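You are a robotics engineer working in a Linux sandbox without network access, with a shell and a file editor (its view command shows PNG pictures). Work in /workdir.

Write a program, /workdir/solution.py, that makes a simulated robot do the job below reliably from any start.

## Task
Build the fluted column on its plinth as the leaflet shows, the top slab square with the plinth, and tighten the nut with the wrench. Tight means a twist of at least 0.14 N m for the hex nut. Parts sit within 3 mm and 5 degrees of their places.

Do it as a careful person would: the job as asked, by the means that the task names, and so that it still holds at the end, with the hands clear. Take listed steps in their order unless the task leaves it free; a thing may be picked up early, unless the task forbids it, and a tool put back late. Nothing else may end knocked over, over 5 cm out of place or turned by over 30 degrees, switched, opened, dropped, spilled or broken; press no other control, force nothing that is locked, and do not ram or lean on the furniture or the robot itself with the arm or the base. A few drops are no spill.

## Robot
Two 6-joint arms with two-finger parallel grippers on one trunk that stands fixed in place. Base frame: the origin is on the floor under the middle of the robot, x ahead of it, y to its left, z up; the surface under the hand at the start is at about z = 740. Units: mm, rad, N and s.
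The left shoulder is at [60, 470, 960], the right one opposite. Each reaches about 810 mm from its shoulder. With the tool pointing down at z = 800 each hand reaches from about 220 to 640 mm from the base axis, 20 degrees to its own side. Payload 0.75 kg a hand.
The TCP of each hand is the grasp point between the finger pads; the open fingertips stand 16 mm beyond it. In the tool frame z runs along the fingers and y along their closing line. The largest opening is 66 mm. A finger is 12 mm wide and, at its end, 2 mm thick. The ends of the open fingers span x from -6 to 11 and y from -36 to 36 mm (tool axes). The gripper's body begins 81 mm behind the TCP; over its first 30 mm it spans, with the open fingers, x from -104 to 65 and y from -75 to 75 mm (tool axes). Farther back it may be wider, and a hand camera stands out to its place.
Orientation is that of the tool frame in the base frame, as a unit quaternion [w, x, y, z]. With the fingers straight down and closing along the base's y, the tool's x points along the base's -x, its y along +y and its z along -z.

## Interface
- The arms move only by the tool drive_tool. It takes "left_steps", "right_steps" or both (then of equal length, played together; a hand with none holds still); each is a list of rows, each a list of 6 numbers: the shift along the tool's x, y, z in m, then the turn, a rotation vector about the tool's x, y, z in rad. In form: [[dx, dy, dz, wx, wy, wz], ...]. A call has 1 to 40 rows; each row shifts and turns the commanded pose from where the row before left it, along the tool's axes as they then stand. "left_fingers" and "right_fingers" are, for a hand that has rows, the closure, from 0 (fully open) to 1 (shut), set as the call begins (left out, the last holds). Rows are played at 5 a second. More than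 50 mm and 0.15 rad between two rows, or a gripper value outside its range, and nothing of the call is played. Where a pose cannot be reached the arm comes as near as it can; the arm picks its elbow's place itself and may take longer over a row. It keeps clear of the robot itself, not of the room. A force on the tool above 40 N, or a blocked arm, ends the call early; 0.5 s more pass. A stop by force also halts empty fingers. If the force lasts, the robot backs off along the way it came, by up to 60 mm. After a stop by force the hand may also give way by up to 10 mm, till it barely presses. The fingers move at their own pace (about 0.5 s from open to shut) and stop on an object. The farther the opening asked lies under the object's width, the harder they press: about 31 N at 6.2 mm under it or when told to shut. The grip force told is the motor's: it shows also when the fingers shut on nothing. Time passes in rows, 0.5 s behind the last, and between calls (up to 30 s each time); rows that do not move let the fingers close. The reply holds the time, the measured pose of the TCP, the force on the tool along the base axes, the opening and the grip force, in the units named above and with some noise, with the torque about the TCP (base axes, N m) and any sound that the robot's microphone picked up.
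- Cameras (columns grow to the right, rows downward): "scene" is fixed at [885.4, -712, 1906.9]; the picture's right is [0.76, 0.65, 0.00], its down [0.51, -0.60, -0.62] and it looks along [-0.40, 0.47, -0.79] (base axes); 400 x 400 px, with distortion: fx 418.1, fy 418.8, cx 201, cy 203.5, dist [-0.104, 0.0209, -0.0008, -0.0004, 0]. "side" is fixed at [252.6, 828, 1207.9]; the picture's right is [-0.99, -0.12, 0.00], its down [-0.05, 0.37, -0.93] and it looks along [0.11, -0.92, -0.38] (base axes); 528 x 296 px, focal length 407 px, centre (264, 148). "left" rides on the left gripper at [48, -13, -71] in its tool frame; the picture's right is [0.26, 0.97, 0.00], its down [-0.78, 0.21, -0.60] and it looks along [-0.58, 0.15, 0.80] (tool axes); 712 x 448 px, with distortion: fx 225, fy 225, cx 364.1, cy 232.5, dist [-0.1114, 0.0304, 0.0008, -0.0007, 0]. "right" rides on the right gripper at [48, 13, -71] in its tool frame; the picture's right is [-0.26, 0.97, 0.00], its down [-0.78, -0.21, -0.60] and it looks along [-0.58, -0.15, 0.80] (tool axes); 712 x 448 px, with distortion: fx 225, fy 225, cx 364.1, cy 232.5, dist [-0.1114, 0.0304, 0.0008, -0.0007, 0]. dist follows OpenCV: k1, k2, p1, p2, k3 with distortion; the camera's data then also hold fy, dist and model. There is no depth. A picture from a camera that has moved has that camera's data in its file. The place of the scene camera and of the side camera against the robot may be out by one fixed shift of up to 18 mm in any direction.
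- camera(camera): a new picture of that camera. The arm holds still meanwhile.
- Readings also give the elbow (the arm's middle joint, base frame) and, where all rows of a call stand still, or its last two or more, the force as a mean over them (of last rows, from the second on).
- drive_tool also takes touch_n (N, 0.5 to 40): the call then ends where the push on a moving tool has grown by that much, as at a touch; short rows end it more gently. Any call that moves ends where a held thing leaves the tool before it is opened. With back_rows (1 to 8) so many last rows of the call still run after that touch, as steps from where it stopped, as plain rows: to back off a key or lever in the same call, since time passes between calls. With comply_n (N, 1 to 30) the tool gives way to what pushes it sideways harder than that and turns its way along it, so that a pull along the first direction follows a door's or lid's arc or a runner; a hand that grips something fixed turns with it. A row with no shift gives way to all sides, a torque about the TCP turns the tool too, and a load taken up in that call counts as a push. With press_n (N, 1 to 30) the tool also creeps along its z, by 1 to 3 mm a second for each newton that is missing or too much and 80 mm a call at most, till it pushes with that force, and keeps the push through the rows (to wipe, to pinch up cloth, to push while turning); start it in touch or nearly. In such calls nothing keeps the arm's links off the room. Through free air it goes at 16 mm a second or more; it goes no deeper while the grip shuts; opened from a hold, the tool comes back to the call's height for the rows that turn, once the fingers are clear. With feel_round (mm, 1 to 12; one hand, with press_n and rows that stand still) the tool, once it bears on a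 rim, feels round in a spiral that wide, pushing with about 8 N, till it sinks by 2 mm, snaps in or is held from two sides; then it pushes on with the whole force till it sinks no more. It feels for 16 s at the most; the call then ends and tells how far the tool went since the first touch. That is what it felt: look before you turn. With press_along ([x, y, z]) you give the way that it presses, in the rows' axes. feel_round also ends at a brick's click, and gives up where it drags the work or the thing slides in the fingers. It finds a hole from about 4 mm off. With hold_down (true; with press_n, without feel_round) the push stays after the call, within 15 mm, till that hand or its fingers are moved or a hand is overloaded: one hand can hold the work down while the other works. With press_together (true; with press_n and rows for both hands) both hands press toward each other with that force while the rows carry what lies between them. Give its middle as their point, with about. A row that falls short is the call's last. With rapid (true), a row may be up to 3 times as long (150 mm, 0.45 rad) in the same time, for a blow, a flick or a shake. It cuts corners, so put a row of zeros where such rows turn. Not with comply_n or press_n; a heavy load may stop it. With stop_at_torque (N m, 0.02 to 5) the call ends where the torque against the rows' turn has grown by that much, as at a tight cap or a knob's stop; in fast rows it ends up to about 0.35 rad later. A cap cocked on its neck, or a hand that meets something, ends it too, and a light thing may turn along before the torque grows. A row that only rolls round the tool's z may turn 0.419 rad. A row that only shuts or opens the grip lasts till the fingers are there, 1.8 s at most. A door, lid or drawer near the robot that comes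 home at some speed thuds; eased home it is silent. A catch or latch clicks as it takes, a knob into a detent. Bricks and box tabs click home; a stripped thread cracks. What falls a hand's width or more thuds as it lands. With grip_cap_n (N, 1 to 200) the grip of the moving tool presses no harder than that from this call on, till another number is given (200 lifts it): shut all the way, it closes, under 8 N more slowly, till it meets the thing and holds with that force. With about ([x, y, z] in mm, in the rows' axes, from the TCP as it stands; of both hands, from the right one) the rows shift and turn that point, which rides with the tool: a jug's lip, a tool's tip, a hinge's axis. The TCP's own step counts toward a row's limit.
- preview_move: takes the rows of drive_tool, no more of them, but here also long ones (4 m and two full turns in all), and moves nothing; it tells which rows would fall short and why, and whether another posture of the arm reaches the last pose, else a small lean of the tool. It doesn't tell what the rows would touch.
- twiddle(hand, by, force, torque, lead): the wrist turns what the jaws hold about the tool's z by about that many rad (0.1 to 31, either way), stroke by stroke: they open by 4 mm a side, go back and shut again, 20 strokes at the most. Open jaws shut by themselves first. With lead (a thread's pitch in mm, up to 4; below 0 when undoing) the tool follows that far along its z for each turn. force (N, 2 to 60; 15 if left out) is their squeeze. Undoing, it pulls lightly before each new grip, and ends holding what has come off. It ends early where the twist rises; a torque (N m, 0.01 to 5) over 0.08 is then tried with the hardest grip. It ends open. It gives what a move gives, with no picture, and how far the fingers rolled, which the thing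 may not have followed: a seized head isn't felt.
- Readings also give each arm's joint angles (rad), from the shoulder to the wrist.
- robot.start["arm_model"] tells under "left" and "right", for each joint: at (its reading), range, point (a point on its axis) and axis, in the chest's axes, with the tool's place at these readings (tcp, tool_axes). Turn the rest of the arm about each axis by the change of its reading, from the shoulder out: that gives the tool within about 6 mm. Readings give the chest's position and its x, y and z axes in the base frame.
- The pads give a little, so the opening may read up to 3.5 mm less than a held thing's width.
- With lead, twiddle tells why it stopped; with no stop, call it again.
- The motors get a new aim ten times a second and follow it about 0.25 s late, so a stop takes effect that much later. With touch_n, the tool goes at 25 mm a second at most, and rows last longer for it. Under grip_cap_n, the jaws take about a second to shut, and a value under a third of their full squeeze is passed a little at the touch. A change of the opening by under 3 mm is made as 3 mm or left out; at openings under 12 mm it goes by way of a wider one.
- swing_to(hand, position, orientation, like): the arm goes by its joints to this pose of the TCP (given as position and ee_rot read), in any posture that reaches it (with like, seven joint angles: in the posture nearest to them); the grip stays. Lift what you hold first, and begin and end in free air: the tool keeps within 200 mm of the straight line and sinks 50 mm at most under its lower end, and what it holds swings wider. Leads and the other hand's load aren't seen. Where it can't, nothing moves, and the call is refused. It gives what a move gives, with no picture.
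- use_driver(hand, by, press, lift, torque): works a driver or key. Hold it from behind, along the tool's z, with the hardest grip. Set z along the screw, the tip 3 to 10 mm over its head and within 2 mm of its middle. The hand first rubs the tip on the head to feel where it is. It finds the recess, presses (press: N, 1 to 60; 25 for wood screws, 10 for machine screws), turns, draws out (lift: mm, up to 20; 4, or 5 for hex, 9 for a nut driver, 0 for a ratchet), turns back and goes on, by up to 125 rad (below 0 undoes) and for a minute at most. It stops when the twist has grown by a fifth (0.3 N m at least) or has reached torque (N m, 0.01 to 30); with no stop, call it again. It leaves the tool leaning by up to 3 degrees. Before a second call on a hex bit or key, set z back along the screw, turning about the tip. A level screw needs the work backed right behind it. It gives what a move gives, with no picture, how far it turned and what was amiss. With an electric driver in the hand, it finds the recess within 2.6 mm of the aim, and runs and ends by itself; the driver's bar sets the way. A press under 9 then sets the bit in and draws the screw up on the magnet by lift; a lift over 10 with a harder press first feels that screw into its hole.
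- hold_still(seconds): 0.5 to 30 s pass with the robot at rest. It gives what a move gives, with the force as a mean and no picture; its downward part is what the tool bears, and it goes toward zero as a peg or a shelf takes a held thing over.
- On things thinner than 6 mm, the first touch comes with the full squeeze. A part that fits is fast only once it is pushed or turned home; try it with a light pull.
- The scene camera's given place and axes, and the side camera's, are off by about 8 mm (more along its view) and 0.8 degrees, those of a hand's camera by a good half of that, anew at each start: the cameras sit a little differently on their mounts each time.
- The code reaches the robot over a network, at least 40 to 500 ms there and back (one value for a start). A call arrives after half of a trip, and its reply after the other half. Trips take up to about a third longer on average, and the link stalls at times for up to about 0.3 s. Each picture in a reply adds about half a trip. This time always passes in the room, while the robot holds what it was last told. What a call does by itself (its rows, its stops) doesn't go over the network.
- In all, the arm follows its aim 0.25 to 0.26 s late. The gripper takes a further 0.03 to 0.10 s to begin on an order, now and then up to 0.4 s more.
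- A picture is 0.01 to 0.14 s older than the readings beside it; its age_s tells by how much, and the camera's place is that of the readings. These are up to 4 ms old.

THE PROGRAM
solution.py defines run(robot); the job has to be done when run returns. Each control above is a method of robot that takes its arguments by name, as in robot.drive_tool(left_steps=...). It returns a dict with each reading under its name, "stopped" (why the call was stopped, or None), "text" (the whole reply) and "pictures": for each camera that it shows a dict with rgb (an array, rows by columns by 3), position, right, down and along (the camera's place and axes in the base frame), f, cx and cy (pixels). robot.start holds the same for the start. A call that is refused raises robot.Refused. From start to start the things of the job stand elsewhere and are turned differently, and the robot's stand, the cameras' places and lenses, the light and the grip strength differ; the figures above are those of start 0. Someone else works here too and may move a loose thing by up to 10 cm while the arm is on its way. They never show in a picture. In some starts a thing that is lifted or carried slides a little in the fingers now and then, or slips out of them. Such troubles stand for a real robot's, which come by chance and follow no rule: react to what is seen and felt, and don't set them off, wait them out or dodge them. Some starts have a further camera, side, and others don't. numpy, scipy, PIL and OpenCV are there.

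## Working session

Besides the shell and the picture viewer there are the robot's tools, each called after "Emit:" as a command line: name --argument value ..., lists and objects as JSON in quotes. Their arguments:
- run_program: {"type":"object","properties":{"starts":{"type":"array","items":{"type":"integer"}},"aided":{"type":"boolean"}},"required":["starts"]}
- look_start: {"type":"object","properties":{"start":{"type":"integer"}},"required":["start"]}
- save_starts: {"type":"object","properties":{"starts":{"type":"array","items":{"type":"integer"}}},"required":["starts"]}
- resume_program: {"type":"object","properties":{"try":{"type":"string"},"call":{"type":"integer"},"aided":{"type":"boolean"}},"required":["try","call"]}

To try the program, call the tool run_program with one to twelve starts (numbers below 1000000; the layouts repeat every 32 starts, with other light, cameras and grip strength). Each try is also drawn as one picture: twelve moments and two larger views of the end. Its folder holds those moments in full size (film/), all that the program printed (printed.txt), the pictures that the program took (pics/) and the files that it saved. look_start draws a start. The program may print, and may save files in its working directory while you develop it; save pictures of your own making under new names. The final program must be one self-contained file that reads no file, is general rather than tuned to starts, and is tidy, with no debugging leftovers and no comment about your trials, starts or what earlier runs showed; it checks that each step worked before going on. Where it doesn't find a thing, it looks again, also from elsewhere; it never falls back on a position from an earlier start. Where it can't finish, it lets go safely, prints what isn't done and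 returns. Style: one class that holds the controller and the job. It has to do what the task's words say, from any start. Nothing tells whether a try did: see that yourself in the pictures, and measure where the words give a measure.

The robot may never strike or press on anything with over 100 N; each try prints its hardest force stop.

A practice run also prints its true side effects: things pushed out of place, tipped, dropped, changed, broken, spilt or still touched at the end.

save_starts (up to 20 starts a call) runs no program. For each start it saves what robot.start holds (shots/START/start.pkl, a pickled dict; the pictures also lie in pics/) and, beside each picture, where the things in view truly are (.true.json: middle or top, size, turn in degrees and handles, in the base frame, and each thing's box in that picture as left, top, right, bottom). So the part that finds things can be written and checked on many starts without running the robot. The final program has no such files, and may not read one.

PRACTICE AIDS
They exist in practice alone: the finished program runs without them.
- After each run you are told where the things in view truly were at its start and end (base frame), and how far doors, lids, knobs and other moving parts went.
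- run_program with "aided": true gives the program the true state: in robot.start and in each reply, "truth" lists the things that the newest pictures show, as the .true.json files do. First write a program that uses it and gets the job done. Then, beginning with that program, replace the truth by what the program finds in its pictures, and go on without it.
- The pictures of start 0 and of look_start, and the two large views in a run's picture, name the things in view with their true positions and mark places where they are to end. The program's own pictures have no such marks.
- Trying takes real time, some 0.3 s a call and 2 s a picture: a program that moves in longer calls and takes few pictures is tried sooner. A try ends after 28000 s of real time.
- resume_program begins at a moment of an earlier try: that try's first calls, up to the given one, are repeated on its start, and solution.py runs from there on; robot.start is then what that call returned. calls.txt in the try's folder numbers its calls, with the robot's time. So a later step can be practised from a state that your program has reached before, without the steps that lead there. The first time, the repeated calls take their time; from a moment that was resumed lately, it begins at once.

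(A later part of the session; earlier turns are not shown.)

```bash
cd /workdir && cat src/50_ctrl.py
```

```text
# ---------------------------------------------------------------- the controller and the job

class Trouble(Exception):
    """A step that did not work out."""


class Part:
    """A thing of the job: where it is, or how it sits in a hand; fitted is its place in the column, once it is there."""

    def __init__(self, kind, pose):
        self.kind, self.pose, self.home, self.in_hand, self.fitted = kind, pose, pose, None, None


STILL, ROW_UNITS = [0.0] * 6, np.array([1000, 1000, 1000, 1, 1, 1])
LIFT, TAKE_PLAY, PUT_PLAY = 25.0, 6.5, 2.5
SEEN = 0.35
AWKWARD, LIGHT_GRIP, NUT_CLEAR = 6.0, 5.0, 28.0
ROLL_STIFFNESS, ROLL_FRICTION = 10.4, 0.03
# The twist aimed at, and the least turn from finger-tight after which it is believed.
TIGHT, TIGHT_TURN = 0.21, deg(68)
# Tightening drags the top of the column round a little, so slab and strap are laid this far ahead.
DRAG = deg(2.0)
SMALLEST_STEP = deg([0.10, 0.06, 0.14, 0.3, 0.25, 0.3])
MOST_LAG = deg([0.3, 0.7, 0.7, 0.6, 0.6, 0.6])
LANDING_SPREAD = deg([0.06, 0.04, 0.08, 0.18, 0.15, 0.15])
# Poses of the left hand, mirrored for the right: x, y, z, the way it leans, how far, and its roll (degrees).
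PARK = (300, 400, 1100, -15, 15, 0)
SURVEY = [(260, 570, 1050, -75, 35, 75), (460, 520, 1110, 120, 0, 135), (370, 440, 1070, 90, 15, -180),
          (520, 80, 1080, -90, 50, 0), (260, 160, 1080, -15, 55, 180), (250, 70, 1060, -15, 5, 15),
          (620, 220, 1070, -45, 30, 180), (580, 480, 1080, -60, 30, -135), (550, 480, 1080, -75, 65, 180),
          (390, 350, 1110, -30, 40, 180)]


def posture(hand, x, y, z, way, lean, roll):
    s = SIDE[hand]
    return inverse(hand, shift(x, y * s, z) @ rot_z(deg(way) * s) @ rot_y(-deg(lean)) @ rot_z(deg(roll) * s) @ DOWN)


def alike(kind, pose):
    return [pose @ rot_z(2 * np.pi * k / kind.turns) for k in range(kind.turns)]


def twins(kind, pose):
    """The poses that look much like this one from above."""
    middle = shift(*kind.mesh.middle)
    flips = [np.eye(4)] + [rot_z(np.pi)] * (kind.turns == 1)
    if kind is STAVE and abs(pose[2, 2]) < 0.7:
        flips += [rot_x(np.pi), rot_y(np.pi)]
    return [pose @ middle @ flip @ inv(middle) for flip in flips]


def rows_along(start, poses):
    """Rows through these poses, and where they end.  The robot reads four decimals, so each row mends the last."""
    rows = []
    for T in poses:
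        rows.append(np.round(pose_twist(inv(start) @ T) / ROW_UNITS, 4).tolist())
        start = start @ twist_pose(rows[-1] * ROW_UNITS)
    return rows, start


class ColumnBuilder:
    """Moves the two arms, looks through their cameras and builds the column."""

    def __init__(self, robot):
        self.robot = robot
        self.reply = robot.start
        self.rng = np.random.default_rng(0)
        self.errors = {hand: np.zeros(len(ERROR_PRIOR)) for hand in SIDE}
        STAND.update(NOMINAL)
        self.command = {hand: self.read_joints(hand) for hand in SIDE}
        self.aim = {hand: forward(hand, self.command[hand]) for hand in SIDE}
        self.adrift = {hand: True for hand in SIDE}
        self.lag = {hand: np.zeros((2, 6)) for hand in SIDE}
        self.rising = {hand: np.zeros(6, bool) for hand in SIDE}
        self.held = {hand: None for hand in SIDE}
        self.trail = {hand: [] for hand in SIDE}
        self.setbacks = 0
        self.parts, self.fixtures, self.table = [], [Part(UNSEEN, np.eye(4))], TABLE
        self.local = np.eye(4)
        self.snug, self.turned, self.tight = False, 0.0, False

    # ------------------------------------------------------------ readings

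    def read_joints(self, hand):
        """The motors' angles, from the joint readings and the finer reading of the tool's pose."""
        q = np.delete(np.array(self.reply[hand + "_joint angles"], float), 2)
        w, x, y, z = self.reply[hand + "_ee_rot"]
        T = forward(hand, q, NOMINAL[hand])
        miss = np.r_[self.reply[hand + "_position"] - T[:3, 3],
                     (Rotation.from_quat([x, y, z, w]) * Rotation.from_matrix(T[:3, :3].T)).as_rotvec()]
        weight = np.array([10, 10, 10, 1500, 1500, 1500.0])
        J = jacobian(hand, q) * weight[:, None]
        return q + np.linalg.solve(J.T @ J + 1200.0 ** 2 * np.eye(6), J.T @ (miss * weight))

    def joints(self, hand):
        return self.read_joints(hand) + self.errors[hand][:6]

    def tool(self, hand):
        return forward(hand, self.joints(hand))

    def width(self, hand):
        return float(self.reply[hand + "_width"])

    # ------------------------------------------------------------ motion

    def rest_error(self, hand, q, rising):
        """Where a joint comes to rest against its command, after rising or falling to q."""
        forearm = np.sin(q[1] + q[2])
        lever = 0.42 * np.sin(q[1] + 0.196) + 0.3 * forearm
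        down = deg([0.12, 4.83 * lever - 0.13, 0.86 * forearm, 0.27, 0.26, 0.14]) + self.lag[hand][0]
        up = deg([-0.2, 1.37 * lever - 0.48, 0.48 * forearm - 0.44, -0.21, -0.16, -0.22]) + self.lag[hand][1]
        return np.where(rising, up, down)

    def play(self, hand, commands, rest=0, **options):
        """Plays commanded joint angles, in shorter rows where they lie far apart, then so many rows of rest."""
        poses = []
        for last, q in zip([self.command[hand], *commands], commands):
            length, angle = gap(forward(hand, last), forward(hand, q))
            count = int(max(length / 46, angle / 0.14, np.abs(q - last).max() / 0.3)) + 1
            poses += [forward(hand, step) for step in np.linspace(last, q, count + 1)[1:]]
        rows, self.aim[hand] = rows_along(self.aim[hand], poses)
        rows += [STILL] * rest
        for first in range(0, len(rows), 40):
            self.reply = self.robot.drive_tool(**{hand + "_steps": rows[first:first + 40]}, **options)
            if self.reply["stopped"] or any("out of reach" in key for key in self.reply):
                self.command[hand], self.adrift[hand] = self.read_joints(hand), True
                raise Trouble(f"the {hand} arm was stopped: {self.reply['stopped'] or 'out of reach'}")
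        if len(commands):
            self.command[hand] = commands[-1]

    def commands_for(self, hand, path):
        """Commands under which the joints, with their friction, pass through these true angles."""
        commands, last, command = [], self.joints(hand), self.command[hand]
        rising, moved = self.rising[hand].copy(), np.zeros(6, bool)
        for q in path:
            going = np.abs(q - last) > np.where(moved & (rising == (q > last)), 1e-9, SMALLEST_STEP / 2)
            rising, moved, last = np.where(going, q > last, rising), moved | going, np.where(going, q, last)
            command = np.where(going, q - self.errors[hand][:6] - self.rest_error(hand, q, rising), command)
            commands.append(np.clip(command, JOINT_LOW + 0.01, JOINT_HIGH - 0.01))
        return commands, rising, moved

    def track(self, hand, path, rest=0, learn=True, **options):
        """Moves through true joint angles, one a row, and learns how far the joints lag."""
        if self.adrift[hand]:
            self.anchor(hand)
        commands, rising, moved = self.commands_for(hand, path)
        self.rising[hand] = rising
        self.play(hand, commands, rest, **options)
        if learn:
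            miss = np.clip(self.joints(hand) - path[-1], -deg(0.8), deg(0.8))
            self.lag[hand][rising.astype(int), np.arange(6)] += 0.35 * miss * moved
            self.lag[hand] = np.clip(self.lag[hand], -MOST_LAG, MOST_LAG)

    def timed(self, hand, waypoints, room):
        """Joint angles a row apart along the waypoints: slow at each corner and where room is scarce."""
        path = []
        for a, b in zip(waypoints, waypoints[1:]):
            shares = np.linspace(0, 1, int(np.abs(b - a) @ JOINT_LEVERS / 8) + 3)
            Q = a + (b - a) * shares[:, None]
            points = body_points(hand, Q, room.balls)[0]
            stride = np.linalg.norm(np.diff(points, axis=0), axis=2).max(1)
            along = np.cumsum(stride) - stride / 2
            R = batch_frames(hand, Q)[2]
            angle = np.linalg.norm(np.diff(R, axis=0), axis=(1, 2)) / np.sqrt(2)
            speed = np.minimum(np.clip(room.clearance(Q)[1:] * 1.1, 12, 44), 5 + 3.2 * np.sqrt(np.minimum(along, stride.sum() - along)))
            clock = np.r_[0, np.cumsum(np.maximum(stride / speed, angle / 0.13) + 1e-6)]
            path += [a + (b - a) * share for share in np.interp(np.linspace(0, clock[-1], int(clock[-1]) + 2)[1:], clock, shares)]
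        return path

    def standing(self, without=(), sunk=0.0):
        """The solids of everything that stands or lies about, the table and its fixtures sunk by so much."""
        return (moved([TABLE_TOP], shift(z=self.table - sunk)) + [ROBOT_STAND]
                + [s for part in self.fixtures for s in moved(part.kind.solids, shift(z=-sunk) @ part.pose)]
                + [s for part in self.resting(without) for s in moved(part.kind.solids, part.pose)])

    def resting(self, without=()):
        return [part for part in self.parts if part not in without and part.in_hand is None]

    def room(self, hand):
        other, balls = OTHER[hand], hand_balls(hand, self.width(hand))
        solids = self.standing() + arm_solids(other, self.joints(other), self.width(other))
        load, other_load = self.held[hand], self.held[other]
        if load:
            balls = np.vstack([balls, np.c_[apply(load.in_hand, load.kind.balls[:, :3]), load.kind.balls[:, 3]]])
        if other_load:
            solids += moved(other_load.kind.solids, self.tool(other) @ other_load.in_hand)
        return Room(hand, balls, solids)

    def allowed(self, hand, path):
        """Whether the robot itself would follow these true joint angles."""
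        picks = path[::-(-len(path) // 38)] + path[-1:]
        rows = rows_along(self.aim[hand], [forward(hand, q) for q in self.commands_for(hand, picks)[0]])[0]
        return "every row is in reach" in self.robot.preview_move(**{hand + "_steps": rows})

    def travel(self, hand, goal, rest=2):
        """Goes to these true joint angles by a way that is clear of everything known."""
        for margin in 28, 36, 18, 10:
            if self.adrift[hand]:
                self.anchor(hand)
            room = self.room(hand)
            waypoints = room.path(self.joints(hand), goal, self.rng, margin)
            path = self.timed(hand, waypoints, room) if waypoints else None
            if path and self.allowed(hand, path):
                self.trail[hand] = []
                return self.track(hand, path, rest)
        raise Trouble(f"the {hand} arm found no way")

    def park(self, hand):
        if np.abs(self.joints(hand) - posture(hand, *PARK)).max() > 0.1:
            self.travel(hand, posture(hand, *PARK), rest=0)

    def slide(self, hand, *poses, speed=8.0, rest=0, **options):
        """Moves the tool straight from pose to pose, speed mm a row, and notes the way back."""
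        way = [self.tool(hand)]
        self.trail[hand] = self.trail[hand] + way + list(poses[:-1])
        for T in poses:
            length, angle = gap(way[-1], T)
            count = int(max(length / speed, angle / (0.012 * speed))) + 1
            shares = np.linspace(0, 1, count + 1)[1:]
            if count > 2:
                shares = np.r_[shares[:-1], 1 - 0.35 / count, 1]
            way += [between(way[-1], T, share) for share in shares]
        path = inverse(hand, np.array(way))
        if np.isnan(path).any() or np.abs(np.diff(path, axis=0)).max() > 1.5:
            raise Trouble(f"the {hand} arm cannot reach that far")
        self.track(hand, list(path[1:]), rest, **options)

    def withdraw(self, hand, *poses, speed=7.0, rest=0):
        """Leaves a narrow place through these poses, or else by the way that the tool came."""
        way_out = list(poses) or self.trail[hand][::-1]
        try:
            if way_out:
                self.slide(hand, *way_out, speed=speed, rest=rest)
        finally:
            self.trail[hand] = way_out[-1:]
        self.trail[hand] = []

    def swivel(self, hand, axis, tool, start, stop, sink=0.0, step=deg(6.5), rest=1, **options):
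        """Turns the tool, given in the axes of a pose, about that pose's z from one angle to another."""
        count = int(abs(stop - start) / step) + 1
        shares = np.r_[np.linspace(0, 1, count + 1)[1:-1], 1 - 0.35 / count, 1]
        path = inverse(hand, np.array([axis @ shift(z=-sink * s) @ rot_z(start + (stop - start) * s) @ tool for s in shares]))
        if np.isnan(path).any():
            raise Trouble(f"the {hand} arm cannot turn that far")
        self.track(hand, list(path), rest, learn=False, **options)

    def settle(self, hand, T, focus, allowed, tries=10, learn=True):
        """Nudges single joints until a frame on the tool is where tool pose T has it; returns what is still amiss.

        allowed: how far (mm, degrees) it may be off along and about its own axes."""
        weight = 1 / np.r_[allowed[:3], deg(allowed[3:])]
        for attempt in range(tries + 1):
            q = self.joints(hand)
            now = forward(hand, q) @ focus
            miss = pose_twist(inv(now) @ T @ focus)
            if np.linalg.norm(miss * weight) < 1.3 + 0.09 * attempt or attempt == tries:
                return miss
            J = jacobian(hand, q)
            J[:3] += np.cross(J[3:].T, now[:3, 3] - forward(hand, q)[:3, 3]).T
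            J, miss = np.vstack([now[:3, :3].T @ J[:3], now[:3, :3].T @ J[3:]]) * weight[:, None], miss * weight
            choices = []
            for chosen in map(np.array, itertools.product([False, True], repeat=6)):
                if chosen.any():
                    part = J[:, chosen]
                    step = np.zeros(6)
                    step[chosen] = np.linalg.solve(part.T @ part + 1000 * np.eye(chosen.sum()), part.T @ miss)
                    step = np.where(chosen, np.sign(step) * np.maximum(np.abs(step), SMALLEST_STEP), 0)
                    choices.append((((miss - J @ step) ** 2).sum() + ((J * LANDING_SPREAD * chosen) ** 2).sum(), step))
            self.track(hand, [q + min(choices, key=lambda choice: choice[0])[1]], 1, learn)

    def fingers(self, hand, width, rest=1, **options):
        """Opens or shuts the fingers to this width; 0 grips."""
        self.play(hand, [], rest, **{hand + "_fingers": float(np.clip(1 - width / OPEN, 0, 1))}, **options)

    def anchor(self, hand):
        """Swings to where the arm already is, which makes its command known exactly."""
        q = self.read_joints(hand)
        q = q - self.rest_error(hand, q, self.rising[hand]) / 2 - self.rest_error(hand, q, ~self.rising[hand]) / 2
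        T = forward(hand, q, NOMINAL[hand])
        x, y, z, w = Rotation.from_matrix(T[:3, :3]).as_quat()
        self.reply = self.robot.swing_to(hand=hand, position=T[:3, 3].tolist(), orientation=[w, x, y, z],
                                         like=np.insert(q, 2, 0.0).tolist())
        self.command[hand], self.aim[hand], self.adrift[hand] = q, forward(hand, q), False

    # ------------------------------------------------------------ looking

    def picture(self, hand):
        shot = self.robot.camera(camera=hand)["pictures"][hand]
        return View(hand, shot, {h: self.read_joints(h) for h in SIDE}, {h: self.width(h) for h in SIDE}, self.errors)

    def tour(self, stops):
        """Pictures of the whole table from above, by each hand in turn."""
        views = []
        for hand in SIDE:
            self.park(OTHER[hand])
            for stop in stops:
                try:
                    self.travel(hand, posture(hand, *stop))
                except Trouble:
                    continue
                views.append(self.picture(hand))
            self.park(hand)
        return views

    def calibrate(self):
        for hand in SIDE:
            q, rise = self.joints(hand), np.clip(1090 - self.tool(hand)[2, 3], 10, 150) / 520
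            self.track(hand, list(np.linspace(q, q + np.array([0, -1.4, 0.9, 0, 0.2, 0]) * rise, 8)[1:]), learn=False)
        views = self.tour(SURVEY)
        errors, agreeing = calibrate_arms(views)
        if agreeing < 300:
            raise Trouble("the pictures do not tell how the arms stand")
        self.errors = errors
        for hand in SIDE:
            STAND[hand], self.adrift[hand] = NOMINAL[hand] @ twist_pose(errors[hand][12:]), True
        for view in views:
            view.adopt(self.errors)
        return views

    def vantage(self, hand, point, distance, elevation=(20, 60), way=None, keep_off=(), unlike=()):
        """Joint angles from which this hand's camera sees the point well; None if there are none.

        way: the favoured direction from the point to the camera; unlike: eyes whose directions add little."""
        count, s = 1500, SIDE[hand]
        axes = turns(2, self.rng.uniform(0, 2 * np.pi, count)) @ turns(1, deg(90 + self.rng.uniform(*elevation, count)))
        sight = axes[:, :, 2]
        eyes = point - sight * distance * self.rng.uniform(0.9, 1.6, (count, 1))
        poses = np.tile(np.eye(4), (count, 1, 1))
        poses[:, :3, :3] = (axes @ turns(2, self.rng.uniform(-np.pi, np.pi, count)) @ turns(1, deg(17.0) * np.ones(count))
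                            @ turns(0, self.rng.uniform(-0.3, 0.3, count) + 0.08 * s))
        poses[:, :3, 3] = eyes - poses[:, :3, :3] @ MOUNT[hand][:3, 3]
        Q = inverse(hand, poses)
        spare = ease(Q)
        cost = (np.where(spare > 0.08, 0.1 / (np.abs(spare) + 0.01), np.inf) + 1.5 * np.linalg.norm(eyes - point, axis=1) / distance
                + np.nan_to_num(np.abs(Q - self.joints(hand))) @ JOINT_LEVERS / 1500)
        if way is not None:
            cost += 1.5 * (sight @ unit(way))
        for eye in unlike:
            cost += 3 * np.maximum(sight @ unit(point - eye), 0) ** 4
        best = np.argsort(cost)[:250]
        best = best[np.isfinite(cost[best])]
        if not len(best):
            return None
        room = self.room(hand)
        room.solids += list(keep_off)
        lines = point - sight[best, None] * np.linspace(24, distance * 0.8, 16)[:, None]
        cost = (cost[best] + np.where(room.clearance(Q[best], 31) > 30, 0, np.inf)
                + 3 * (clearances(lines, 0.0, room.solids, 5).min(1) < 3))
        return Q[best[cost.argmin()]] if np.isfinite(cost.min()) else None

    def look_at(self, hand, point, distance, **wishes):
        """Takes this hand to a vantage and a picture from there; None if it finds none."""
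        for attempt in range(3):
            q = self.vantage(hand, np.array(point, float), distance * 1.25 ** attempt, **wishes)
            if q is not None:
                try:
                    self.travel(hand, q)
                    return self.picture(hand)
                except Trouble:
                    pass
        return None

    def look_round(self, point, distance, count, elevation):
        """So many pictures of a point from different sides, by the nearer hand as far as it can take them."""
        views = []
        for hand in sorted(SIDE, key=lambda hand: np.linalg.norm(SHOULDER[hand] - point)):
            for attempt in range(count - len(views)):
                self.park(OTHER[hand])
                views += filter(None, [self.look_at(hand, point, distance, elevation=elevation, unlike=[view.eye for view in views])])
        return views

    def blockers(self, without=()):
        return [(part.kind.mesh, part.pose) for part in self.resting(without) + self.fixtures if part.kind is not UNSEEN]
```

```bash
cd /workdir && cat src/60_carry.py
```

```text
    # ------------------------------------------------------------ planning a carry

    def loose(self, kind=None):
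        return [part for part in self.parts if (kind is None or part.kind is kind) and part.fitted is None]

    def whim(self, kind):
        """Random extra costs for a kind's grasps, so that what went wrong is tried in another way."""
        return self.rng.uniform(0, min(self.setbacks, 3), len(kind.grasps)) + self.rng.uniform(0, min(self.setbacks, 3))

    def takes(self, part, ignoring=()):
        """Stations for taking a part from where it lies."""
        solids = self.standing([part, *ignoring], sunk=4) + moved(part.kind.solids, part.pose)
        return [Station(hand, part.kind, [shift(z=LIFT) @ pose, pose], solids, TAKE_PLAY, self.whim(part.kind))
                for hand in SIDE for pose in alike(part.kind, part.pose)]

    def puts(self, part, ways, ignoring=()):
        """Stations for bringing a part along one of these ways, each a list of its poses and an extra cost."""
        solids, balls = self.standing([part, *ignoring], sunk=4), part.kind.balls
        loose = [s for other in self.loose() if other not in (part, *ignoring) for s in moved(other.kind.solids, other.pose)]
        return [Station(hand, part.kind, way, solids, PUT_PLAY, extra) for way, extra in ways for hand in SIDE
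                if clearances(apply(way[1], balls[:, :3]), balls[:, 3], loose, 9).min() > 4]

    def free_spots(self, part, away):
        """Bare places on the table for a part, at least that far from the plinth, each with a cost for being cramped."""
        spots = at_height(self.bare, self.plinth.pose[2, 3])
        radius = np.linalg.norm((part.kind.mesh.points - part.kind.mesh.middle)[:, :2], axis=1).max()
        solids = self.standing([part])[1:]
        room = np.minimum(clearances(spots + 6 * UP, radius, solids, 90), 0.6 * clearances(spots + 120 * UP, radius, solids, 150))
        keep = (room > 22) & (np.linalg.norm(spots - self.plinth.pose[:3, 3], axis=1) > away)
        keep &= self.bare_margin > radius + 20
        return zip(spots[keep], 60 / room[keep])

    def staged(self, part, takes, puts=None, away=140, ignoring=()):
        """The cheapest carry to a bare place, from which another grasp leads on to one of the puts."""
        kind, solids = part.kind, self.standing([part, *ignoring], sunk=4)
        own = np.array([hold.cost for hold in kind.grasps])
        ends = [cheapest(stations, len(own)) for stations in (takes, puts) if stations is not None]
        if not all(np.isfinite(list(end.values())).any() for end in ends):
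            return None
        options = []
        for (spot, cramped), yaw in itertools.product(self.free_spots(part, away), np.arange(0, 360 / kind.turns, 30)):
            rest = shift(*spot) @ rot_z(deg(yaw)) @ shift(*-kind.mesh.middle[:2])
            around = solids + moved(kind.solids, rest)
            stops = [Station(hand, kind, [shift(z=LIFT) @ pose] * 2 + [pose], around, TAKE_PLAY)
                     for hand in SIDE for pose in alike(kind, rest)]
            bound = sum(min((stop.bound + end[stop.hand] + own).min() for stop in stops) for end in ends)
            options.append((bound + cramped, cramped, stops))
        best = None
        for bound, cramped, stops in sorted(options, key=lambda option: option[0])[:60]:
            if bound + 0.7 >= (best.cost if best else np.inf):
                break
            legs = [best_carry(takes, stops, 60)] + ([best_carry(stops, puts, 60)] if puts else [])
            if all(legs) and sum(leg.cost for leg in legs) + cramped < (best.cost if best else np.inf):
                best = legs[0]
                best.cost, best.staged = sum(leg.cost for leg in legs) + cramped, True
        return best

    def route(self, part, ways, ignoring=(), regrip=1.5):
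        """The next carry that gets a part onto one of these ways, or nearer to that; None if there is none."""
        takes, puts = self.takes(part, ignoring), self.puts(part, ways, ignoring)
        direct = best_carry(takes, puts)
        if not puts or (direct and direct.cost < AWKWARD + regrip):
            return direct
        staged = self.staged(part, takes, puts, ignoring=ignoring)
        return staged if staged and (not direct or staged.cost + regrip < direct.cost) else direct

    def in_the_way(self, part, ways):
        """The loose parts that have to go before this one can be carried; none if that would not help."""
        ends = np.array([part.pose[:3, 3], ways[0][0][-1][:3, 3]])
        near = sorted((other for other in self.loose() if other is not part),
                      key=lambda other: np.linalg.norm(ends - other.pose[:3, 3] - other.kind.height / 2 * UP, axis=1).min() - other.kind.height)[:5]
        groups = itertools.chain(*(itertools.combinations(near, count) for count in (1, 2)), [near])
        if self.route(part, ways, near, regrip=np.inf):
            return next((group for group in groups if self.route(part, ways, group, regrip=np.inf)), near)
        return []

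    # ------------------------------------------------------------ carrying

    def sight(self, view):
        """How far the column so far seems moved in this picture, by what is left of the arm's errors."""
        column = [(part.kind.mesh, part.pose) for part in self.parts if part.fitted is not None]
        others = [(part.kind.mesh, view.tools[hand] @ part.in_hand) for hand, part in self.held.items() if part]
        others += [(part.kind.mesh, part.pose) for part in self.loose() if part.in_hand is None]
        pivot = self.on_plinth(np.clip(view.eye[2] - TABLE - 100, 0, ROD_TOP))
        fit = fit_pose(joined(column, pivot), pivot, [view], [1.5, 1.5, 1.0, 0.002, 0.002, 0.003], (7, 4, 2.5), others)
        return fit.pose @ inv(pivot) if fit.score > 0.3 and fit.count > 40 else np.eye(4)

    def check(self, part, views, slack, depth):
        """Fits a part's pose to close pictures, which have to show it within about so many mm across and in height."""
        mesh = part.kind.mesh
        fit = fit_on_level(mesh, part.pose, views, slack, depth, 0.001 if is_level(part.pose) else 1.5 / mesh.radius,
                           0.02 + 0.7 / mesh.radius, (10, 5, 3), self.blockers([part]))
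        if fit.score < 0.35:
            raise Trouble(f"the {part.kind.name} is not where it was expected")
        part.pose = fit.pose @ (rot_z(heading(inv(fit.pose) @ part.pose)) if part.kind.turns == ROUND else np.eye(4))
        return fit

    def take(self, part, carry, lift=LIFT):
        """Picks the part up, after two close looks at it."""
        hand, hold = carry.hand, carry.grasp
        self.park(OTHER[hand])
        self.fingers(hand, hold.width + 2 * carry.play)
        part.pose = carry.start
        self.travel(hand, inverse(hand, part.pose @ hold.tool @ shift(z=-BACK_OFF)))
        views = [self.picture(hand)]
        self.check(part, views, 2.0, 0.7)
        self.slide(hand, part.pose @ hold.tool @ shift(z=-18), rest=2)
        views.append(self.picture(hand))
        self.check(part, views, 1.2, 1.5)
        T = part.pose @ hold.tool
        self.slide(hand, T, speed=4, rest=1)
        self.settle(hand, T, shift(*TIP), [1.2, 0.9, 0.9, 1.5, 2, 1.5], tries=4, learn=False)
        self.fingers(hand, 0, rest=2)
        if not -4.5 < self.width(hand) - hold.width < 4:
            raise Trouble(f"the {part.kind.name} is not between the fingers")
        part.in_hand = inv(self.tool(hand)) @ part.pose
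        part.in_hand[1, 3] -= apply(part.in_hand @ hold.tool, TIP)[1]
        part.fitted, self.held[hand] = None, part
        self.withdraw(hand, shift(z=lift) @ self.tool(hand))

    def gauge(self, hand, within=0.8):
        """Finds how the load sits in the fingers; the other hand looks too if it has slid and the own camera leaves doubt."""
        part, views = self.held[hand], [self.picture(hand)]
        mesh, expected, others = part.kind.mesh, part.in_hand, self.blockers()
        pivot = inv(expected) @ shift(*TIP)
        loosely = spread_about(pivot, [1.5, 0.7, 2.0, 0.06, 0.06, 0.06])
        slid = [expected @ pivot @ twist_pose(step * sign) @ inv(pivot) for step in np.diag([0, 0, 5, 0.15, 0.15, 0.15])[2:] for sign in (-1, 1)]
        firm = fit_pose(mesh, expected, views, spread_about(pivot, [0.6, 0.5, 0.6, 0.025, 0.004, 0.025]), (8, 4, 3), others, carrier=hand)
        fit = best_fit(mesh, [expected] + slid, views, loosely, others, hand)
        fit = firm if firm.score > max(0.45, fit.score - 0.03) else fit
        part.in_hand = fit.pose
        self.local = self.sight(views[0])
        for attempt in range(2):
            if fit is firm or (fit.score > 0.45 and fit.doubt[:2].max() < within):
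                break
            view = self.look_at(OTHER[hand], apply(self.tool(hand) @ fit.pose, mesh.middle * 0.5), 130 + mesh.radius / 2,
                                unlike=[view.eye for view in views])
            if view:
                view.move(self.local @ inv(self.sight(view)))
                views.append(view)
                fit = best_fit(mesh, [fit.pose, expected] + slid, views, loosely, others, hand)
                part.in_hand = fit.pose
        if fit.score < 0.3:
            raise Trouble(f"the {part.kind.name} is not to be seen in the hand")
        if part.kind.turns == ROUND:
            part.in_hand = part.in_hand @ rot_z(heading(inv(part.in_hand) @ expected))
        return fit

    def guide(self, hand, poses, allowed, speed=5.0, tries=10, touching=False):
        """Brings the load straight through these poses; returns what is still amiss at the last, in its own axes."""
        part = self.held[hand]
        way = [self.local @ pose @ inv(part.in_hand) for pose in poses]
        self.slide(hand, *way, speed=speed, rest=1, learn=not touching)
        return self.settle(hand, way[-1], part.in_hand, allowed, tries, learn=not touching)

    def load_pose(self, hand):
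        return inv(self.local) @ self.tool(hand) @ self.held[hand].in_hand

    def convey(self, hand, way):
        """Takes the load to the second pose of its way and finds how it sits in the hand."""
        tool = inv(self.held[hand].in_hand)
        self.travel(hand, inverse(hand, way[0] @ tool))
        if gap(*way[:2])[0] > 1:
            self.slide(hand, way[1] @ tool, speed=14, rest=2)
        self.gauge(hand)

    def release(self, hand, resting, play=PUT_PLAY + 1):
        part = self.held[hand]
        part.pose, part.in_hand, self.held[hand] = resting, None, None
        self.trail[hand] = [self.tool(hand) @ shift(z=-BACK_OFF)]
        self.fingers(hand, self.width(hand) + 2 * play, rest=3)
        self.withdraw(hand, rest=2)

    def let_go(self, hand, resting):
        """Opens the fingers a little, backs them off the load, and returns how far from that pose it has come to rest."""
        part, released = self.held[hand], self.load_pose(hand)
        self.release(hand, resting)
        view = self.picture(hand)
        view.move(inv(self.sight(view)))
        starts = [between(resting, released, share) for share in np.linspace(0, 1, int(gap(resting, released)[0] / 6) + 2)]
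        fit = best_fit(part.kind.mesh, starts, [view], [1.2, 1.2, 1.5, 0.02, 0.02, 0.04], self.blockers([part]))
        if fit.score < 0.3:
            raise Trouble(f"the {part.kind.name} did not stay where it was put")
        part.pose = fit.pose
        return pose_twist(inv(resting) @ fit.pose)

    def set_down(self, hand, way):
        self.convey(hand, way)
        self.local = np.eye(4)
        self.guide(hand, [shift(z=6) @ way[-1]], [3, 3, 1.5, 0.5, 0.5, 3], tries=5)
        self.guide(hand, way[-1:], [3, 3, 1.2, 0.8, 0.8, 3], speed=2, tries=2, touching=True)
        self.let_go(hand, way[-1])

    def unload(self, hand):
        """Sets the load down in the grasp that it has: where it came from, or else on a bare place."""
        part = self.held[hand]
        as_held = Record(grasps=[Record(tool=inv(part.in_hand), width=self.width(hand))])
        places = [(shift(*spot) @ rot_z(yaw) @ shift(*-part.kind.mesh.middle[:2]), cramped)
                  for (spot, cramped), yaw in itertools.product(self.free_spots(part, 140), deg(np.arange(0, 360, 30)))]
        solids = self.standing(sunk=4)
        stations = [Station(hand, as_held, [shift(z=LIFT) @ pose] * 2 + [pose], solids, PUT_PLAY, extra)
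                    for pose, extra in places + [(part.home, -20 if part.kind is SPANNER else 20)]]
        for station in sorted(stations, key=lambda station: station.bound[0])[:80]:
            if np.isfinite(station.bound[0]) and np.isfinite(station.cost(0)):
                return self.set_down(hand, station.way)
        raise Trouble(f"there is no place to set the {part.kind.name} down")

    def set_aside(self, group):
        """Carries one of these parts to a bare place; False if none of them can be carried."""
        for part in group:
            carry = self.staged(part, self.takes(part), away=260)
            if carry:
                self.take(part, carry)
                self.set_down(carry.hand, carry.way)
                return True
        return False

    def tug_clear(self, part):
        """Drags a part that is hemmed in, by whatever of it the fingers can reach, to where there is more room."""
        ends, balls = Record(grasps=getattr(part.kind, "tugs", [])), part.kind.balls
        around, solids = self.standing([part])[1:], self.standing([part], sunk=4)
        takes = [Station(hand, ends, [part.pose], solids, 3.0, self.whim(ends)) for hand in SIDE if ends.grasps]
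        puts = []
        for step, length in itertools.product(at_height(circle(1, 16), 0), (45, 80)):
            way = [shift(*step * length * share) @ part.pose for share in np.linspace(0, 1, 6)]
            room = np.array([clearances(apply(pose, balls[:, :3]), balls[:, 3], around, 60).min() for pose in way])
            tall = clearances(apply(way[-1], part.kind.mesh.middle) + 120 * UP, 0.0, around, 110)
            if takes and room.min() > min(room[0], 5) - 0.5 and room[-1] > 18:
                puts += [Station(hand, ends, way, solids, 3.0, 60 / room[-1] + 300 / max(tall, 1) + length / 50) for hand in SIDE]
        carry = best_carry(takes, puts)
        if not carry:
            raise Trouble(f"there is no way to carry the {part.kind.name}")
        self.take(part, carry, lift=2)
        self.local = np.eye(4)
        self.slide(carry.hand, shift(*(carry.way[-1] - carry.start)[:3, 3]) @ self.tool(carry.hand), speed=5, learn=False)
        self.let_go(carry.hand, self.load_pose(carry.hand))

    def bring(self, part, ways):
        """Fetches a part onto one of these ways, clearing the way or changing the grasp first where need be."""
        regrip = 1.5
        for attempt in range(5):
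            carry = self.route(part, ways, regrip=regrip)
            if not carry:
                if not self.set_aside(self.in_the_way(part, ways)):
                    self.tug_clear(part)
                continue
            self.take(part, carry)
            if not carry.staged:
                self.convey(carry.hand, carry.way)
                return carry
            self.set_down(carry.hand, carry.way)
            regrip += 5
        raise Trouble(f"the {part.kind.name} could not be fetched")
```

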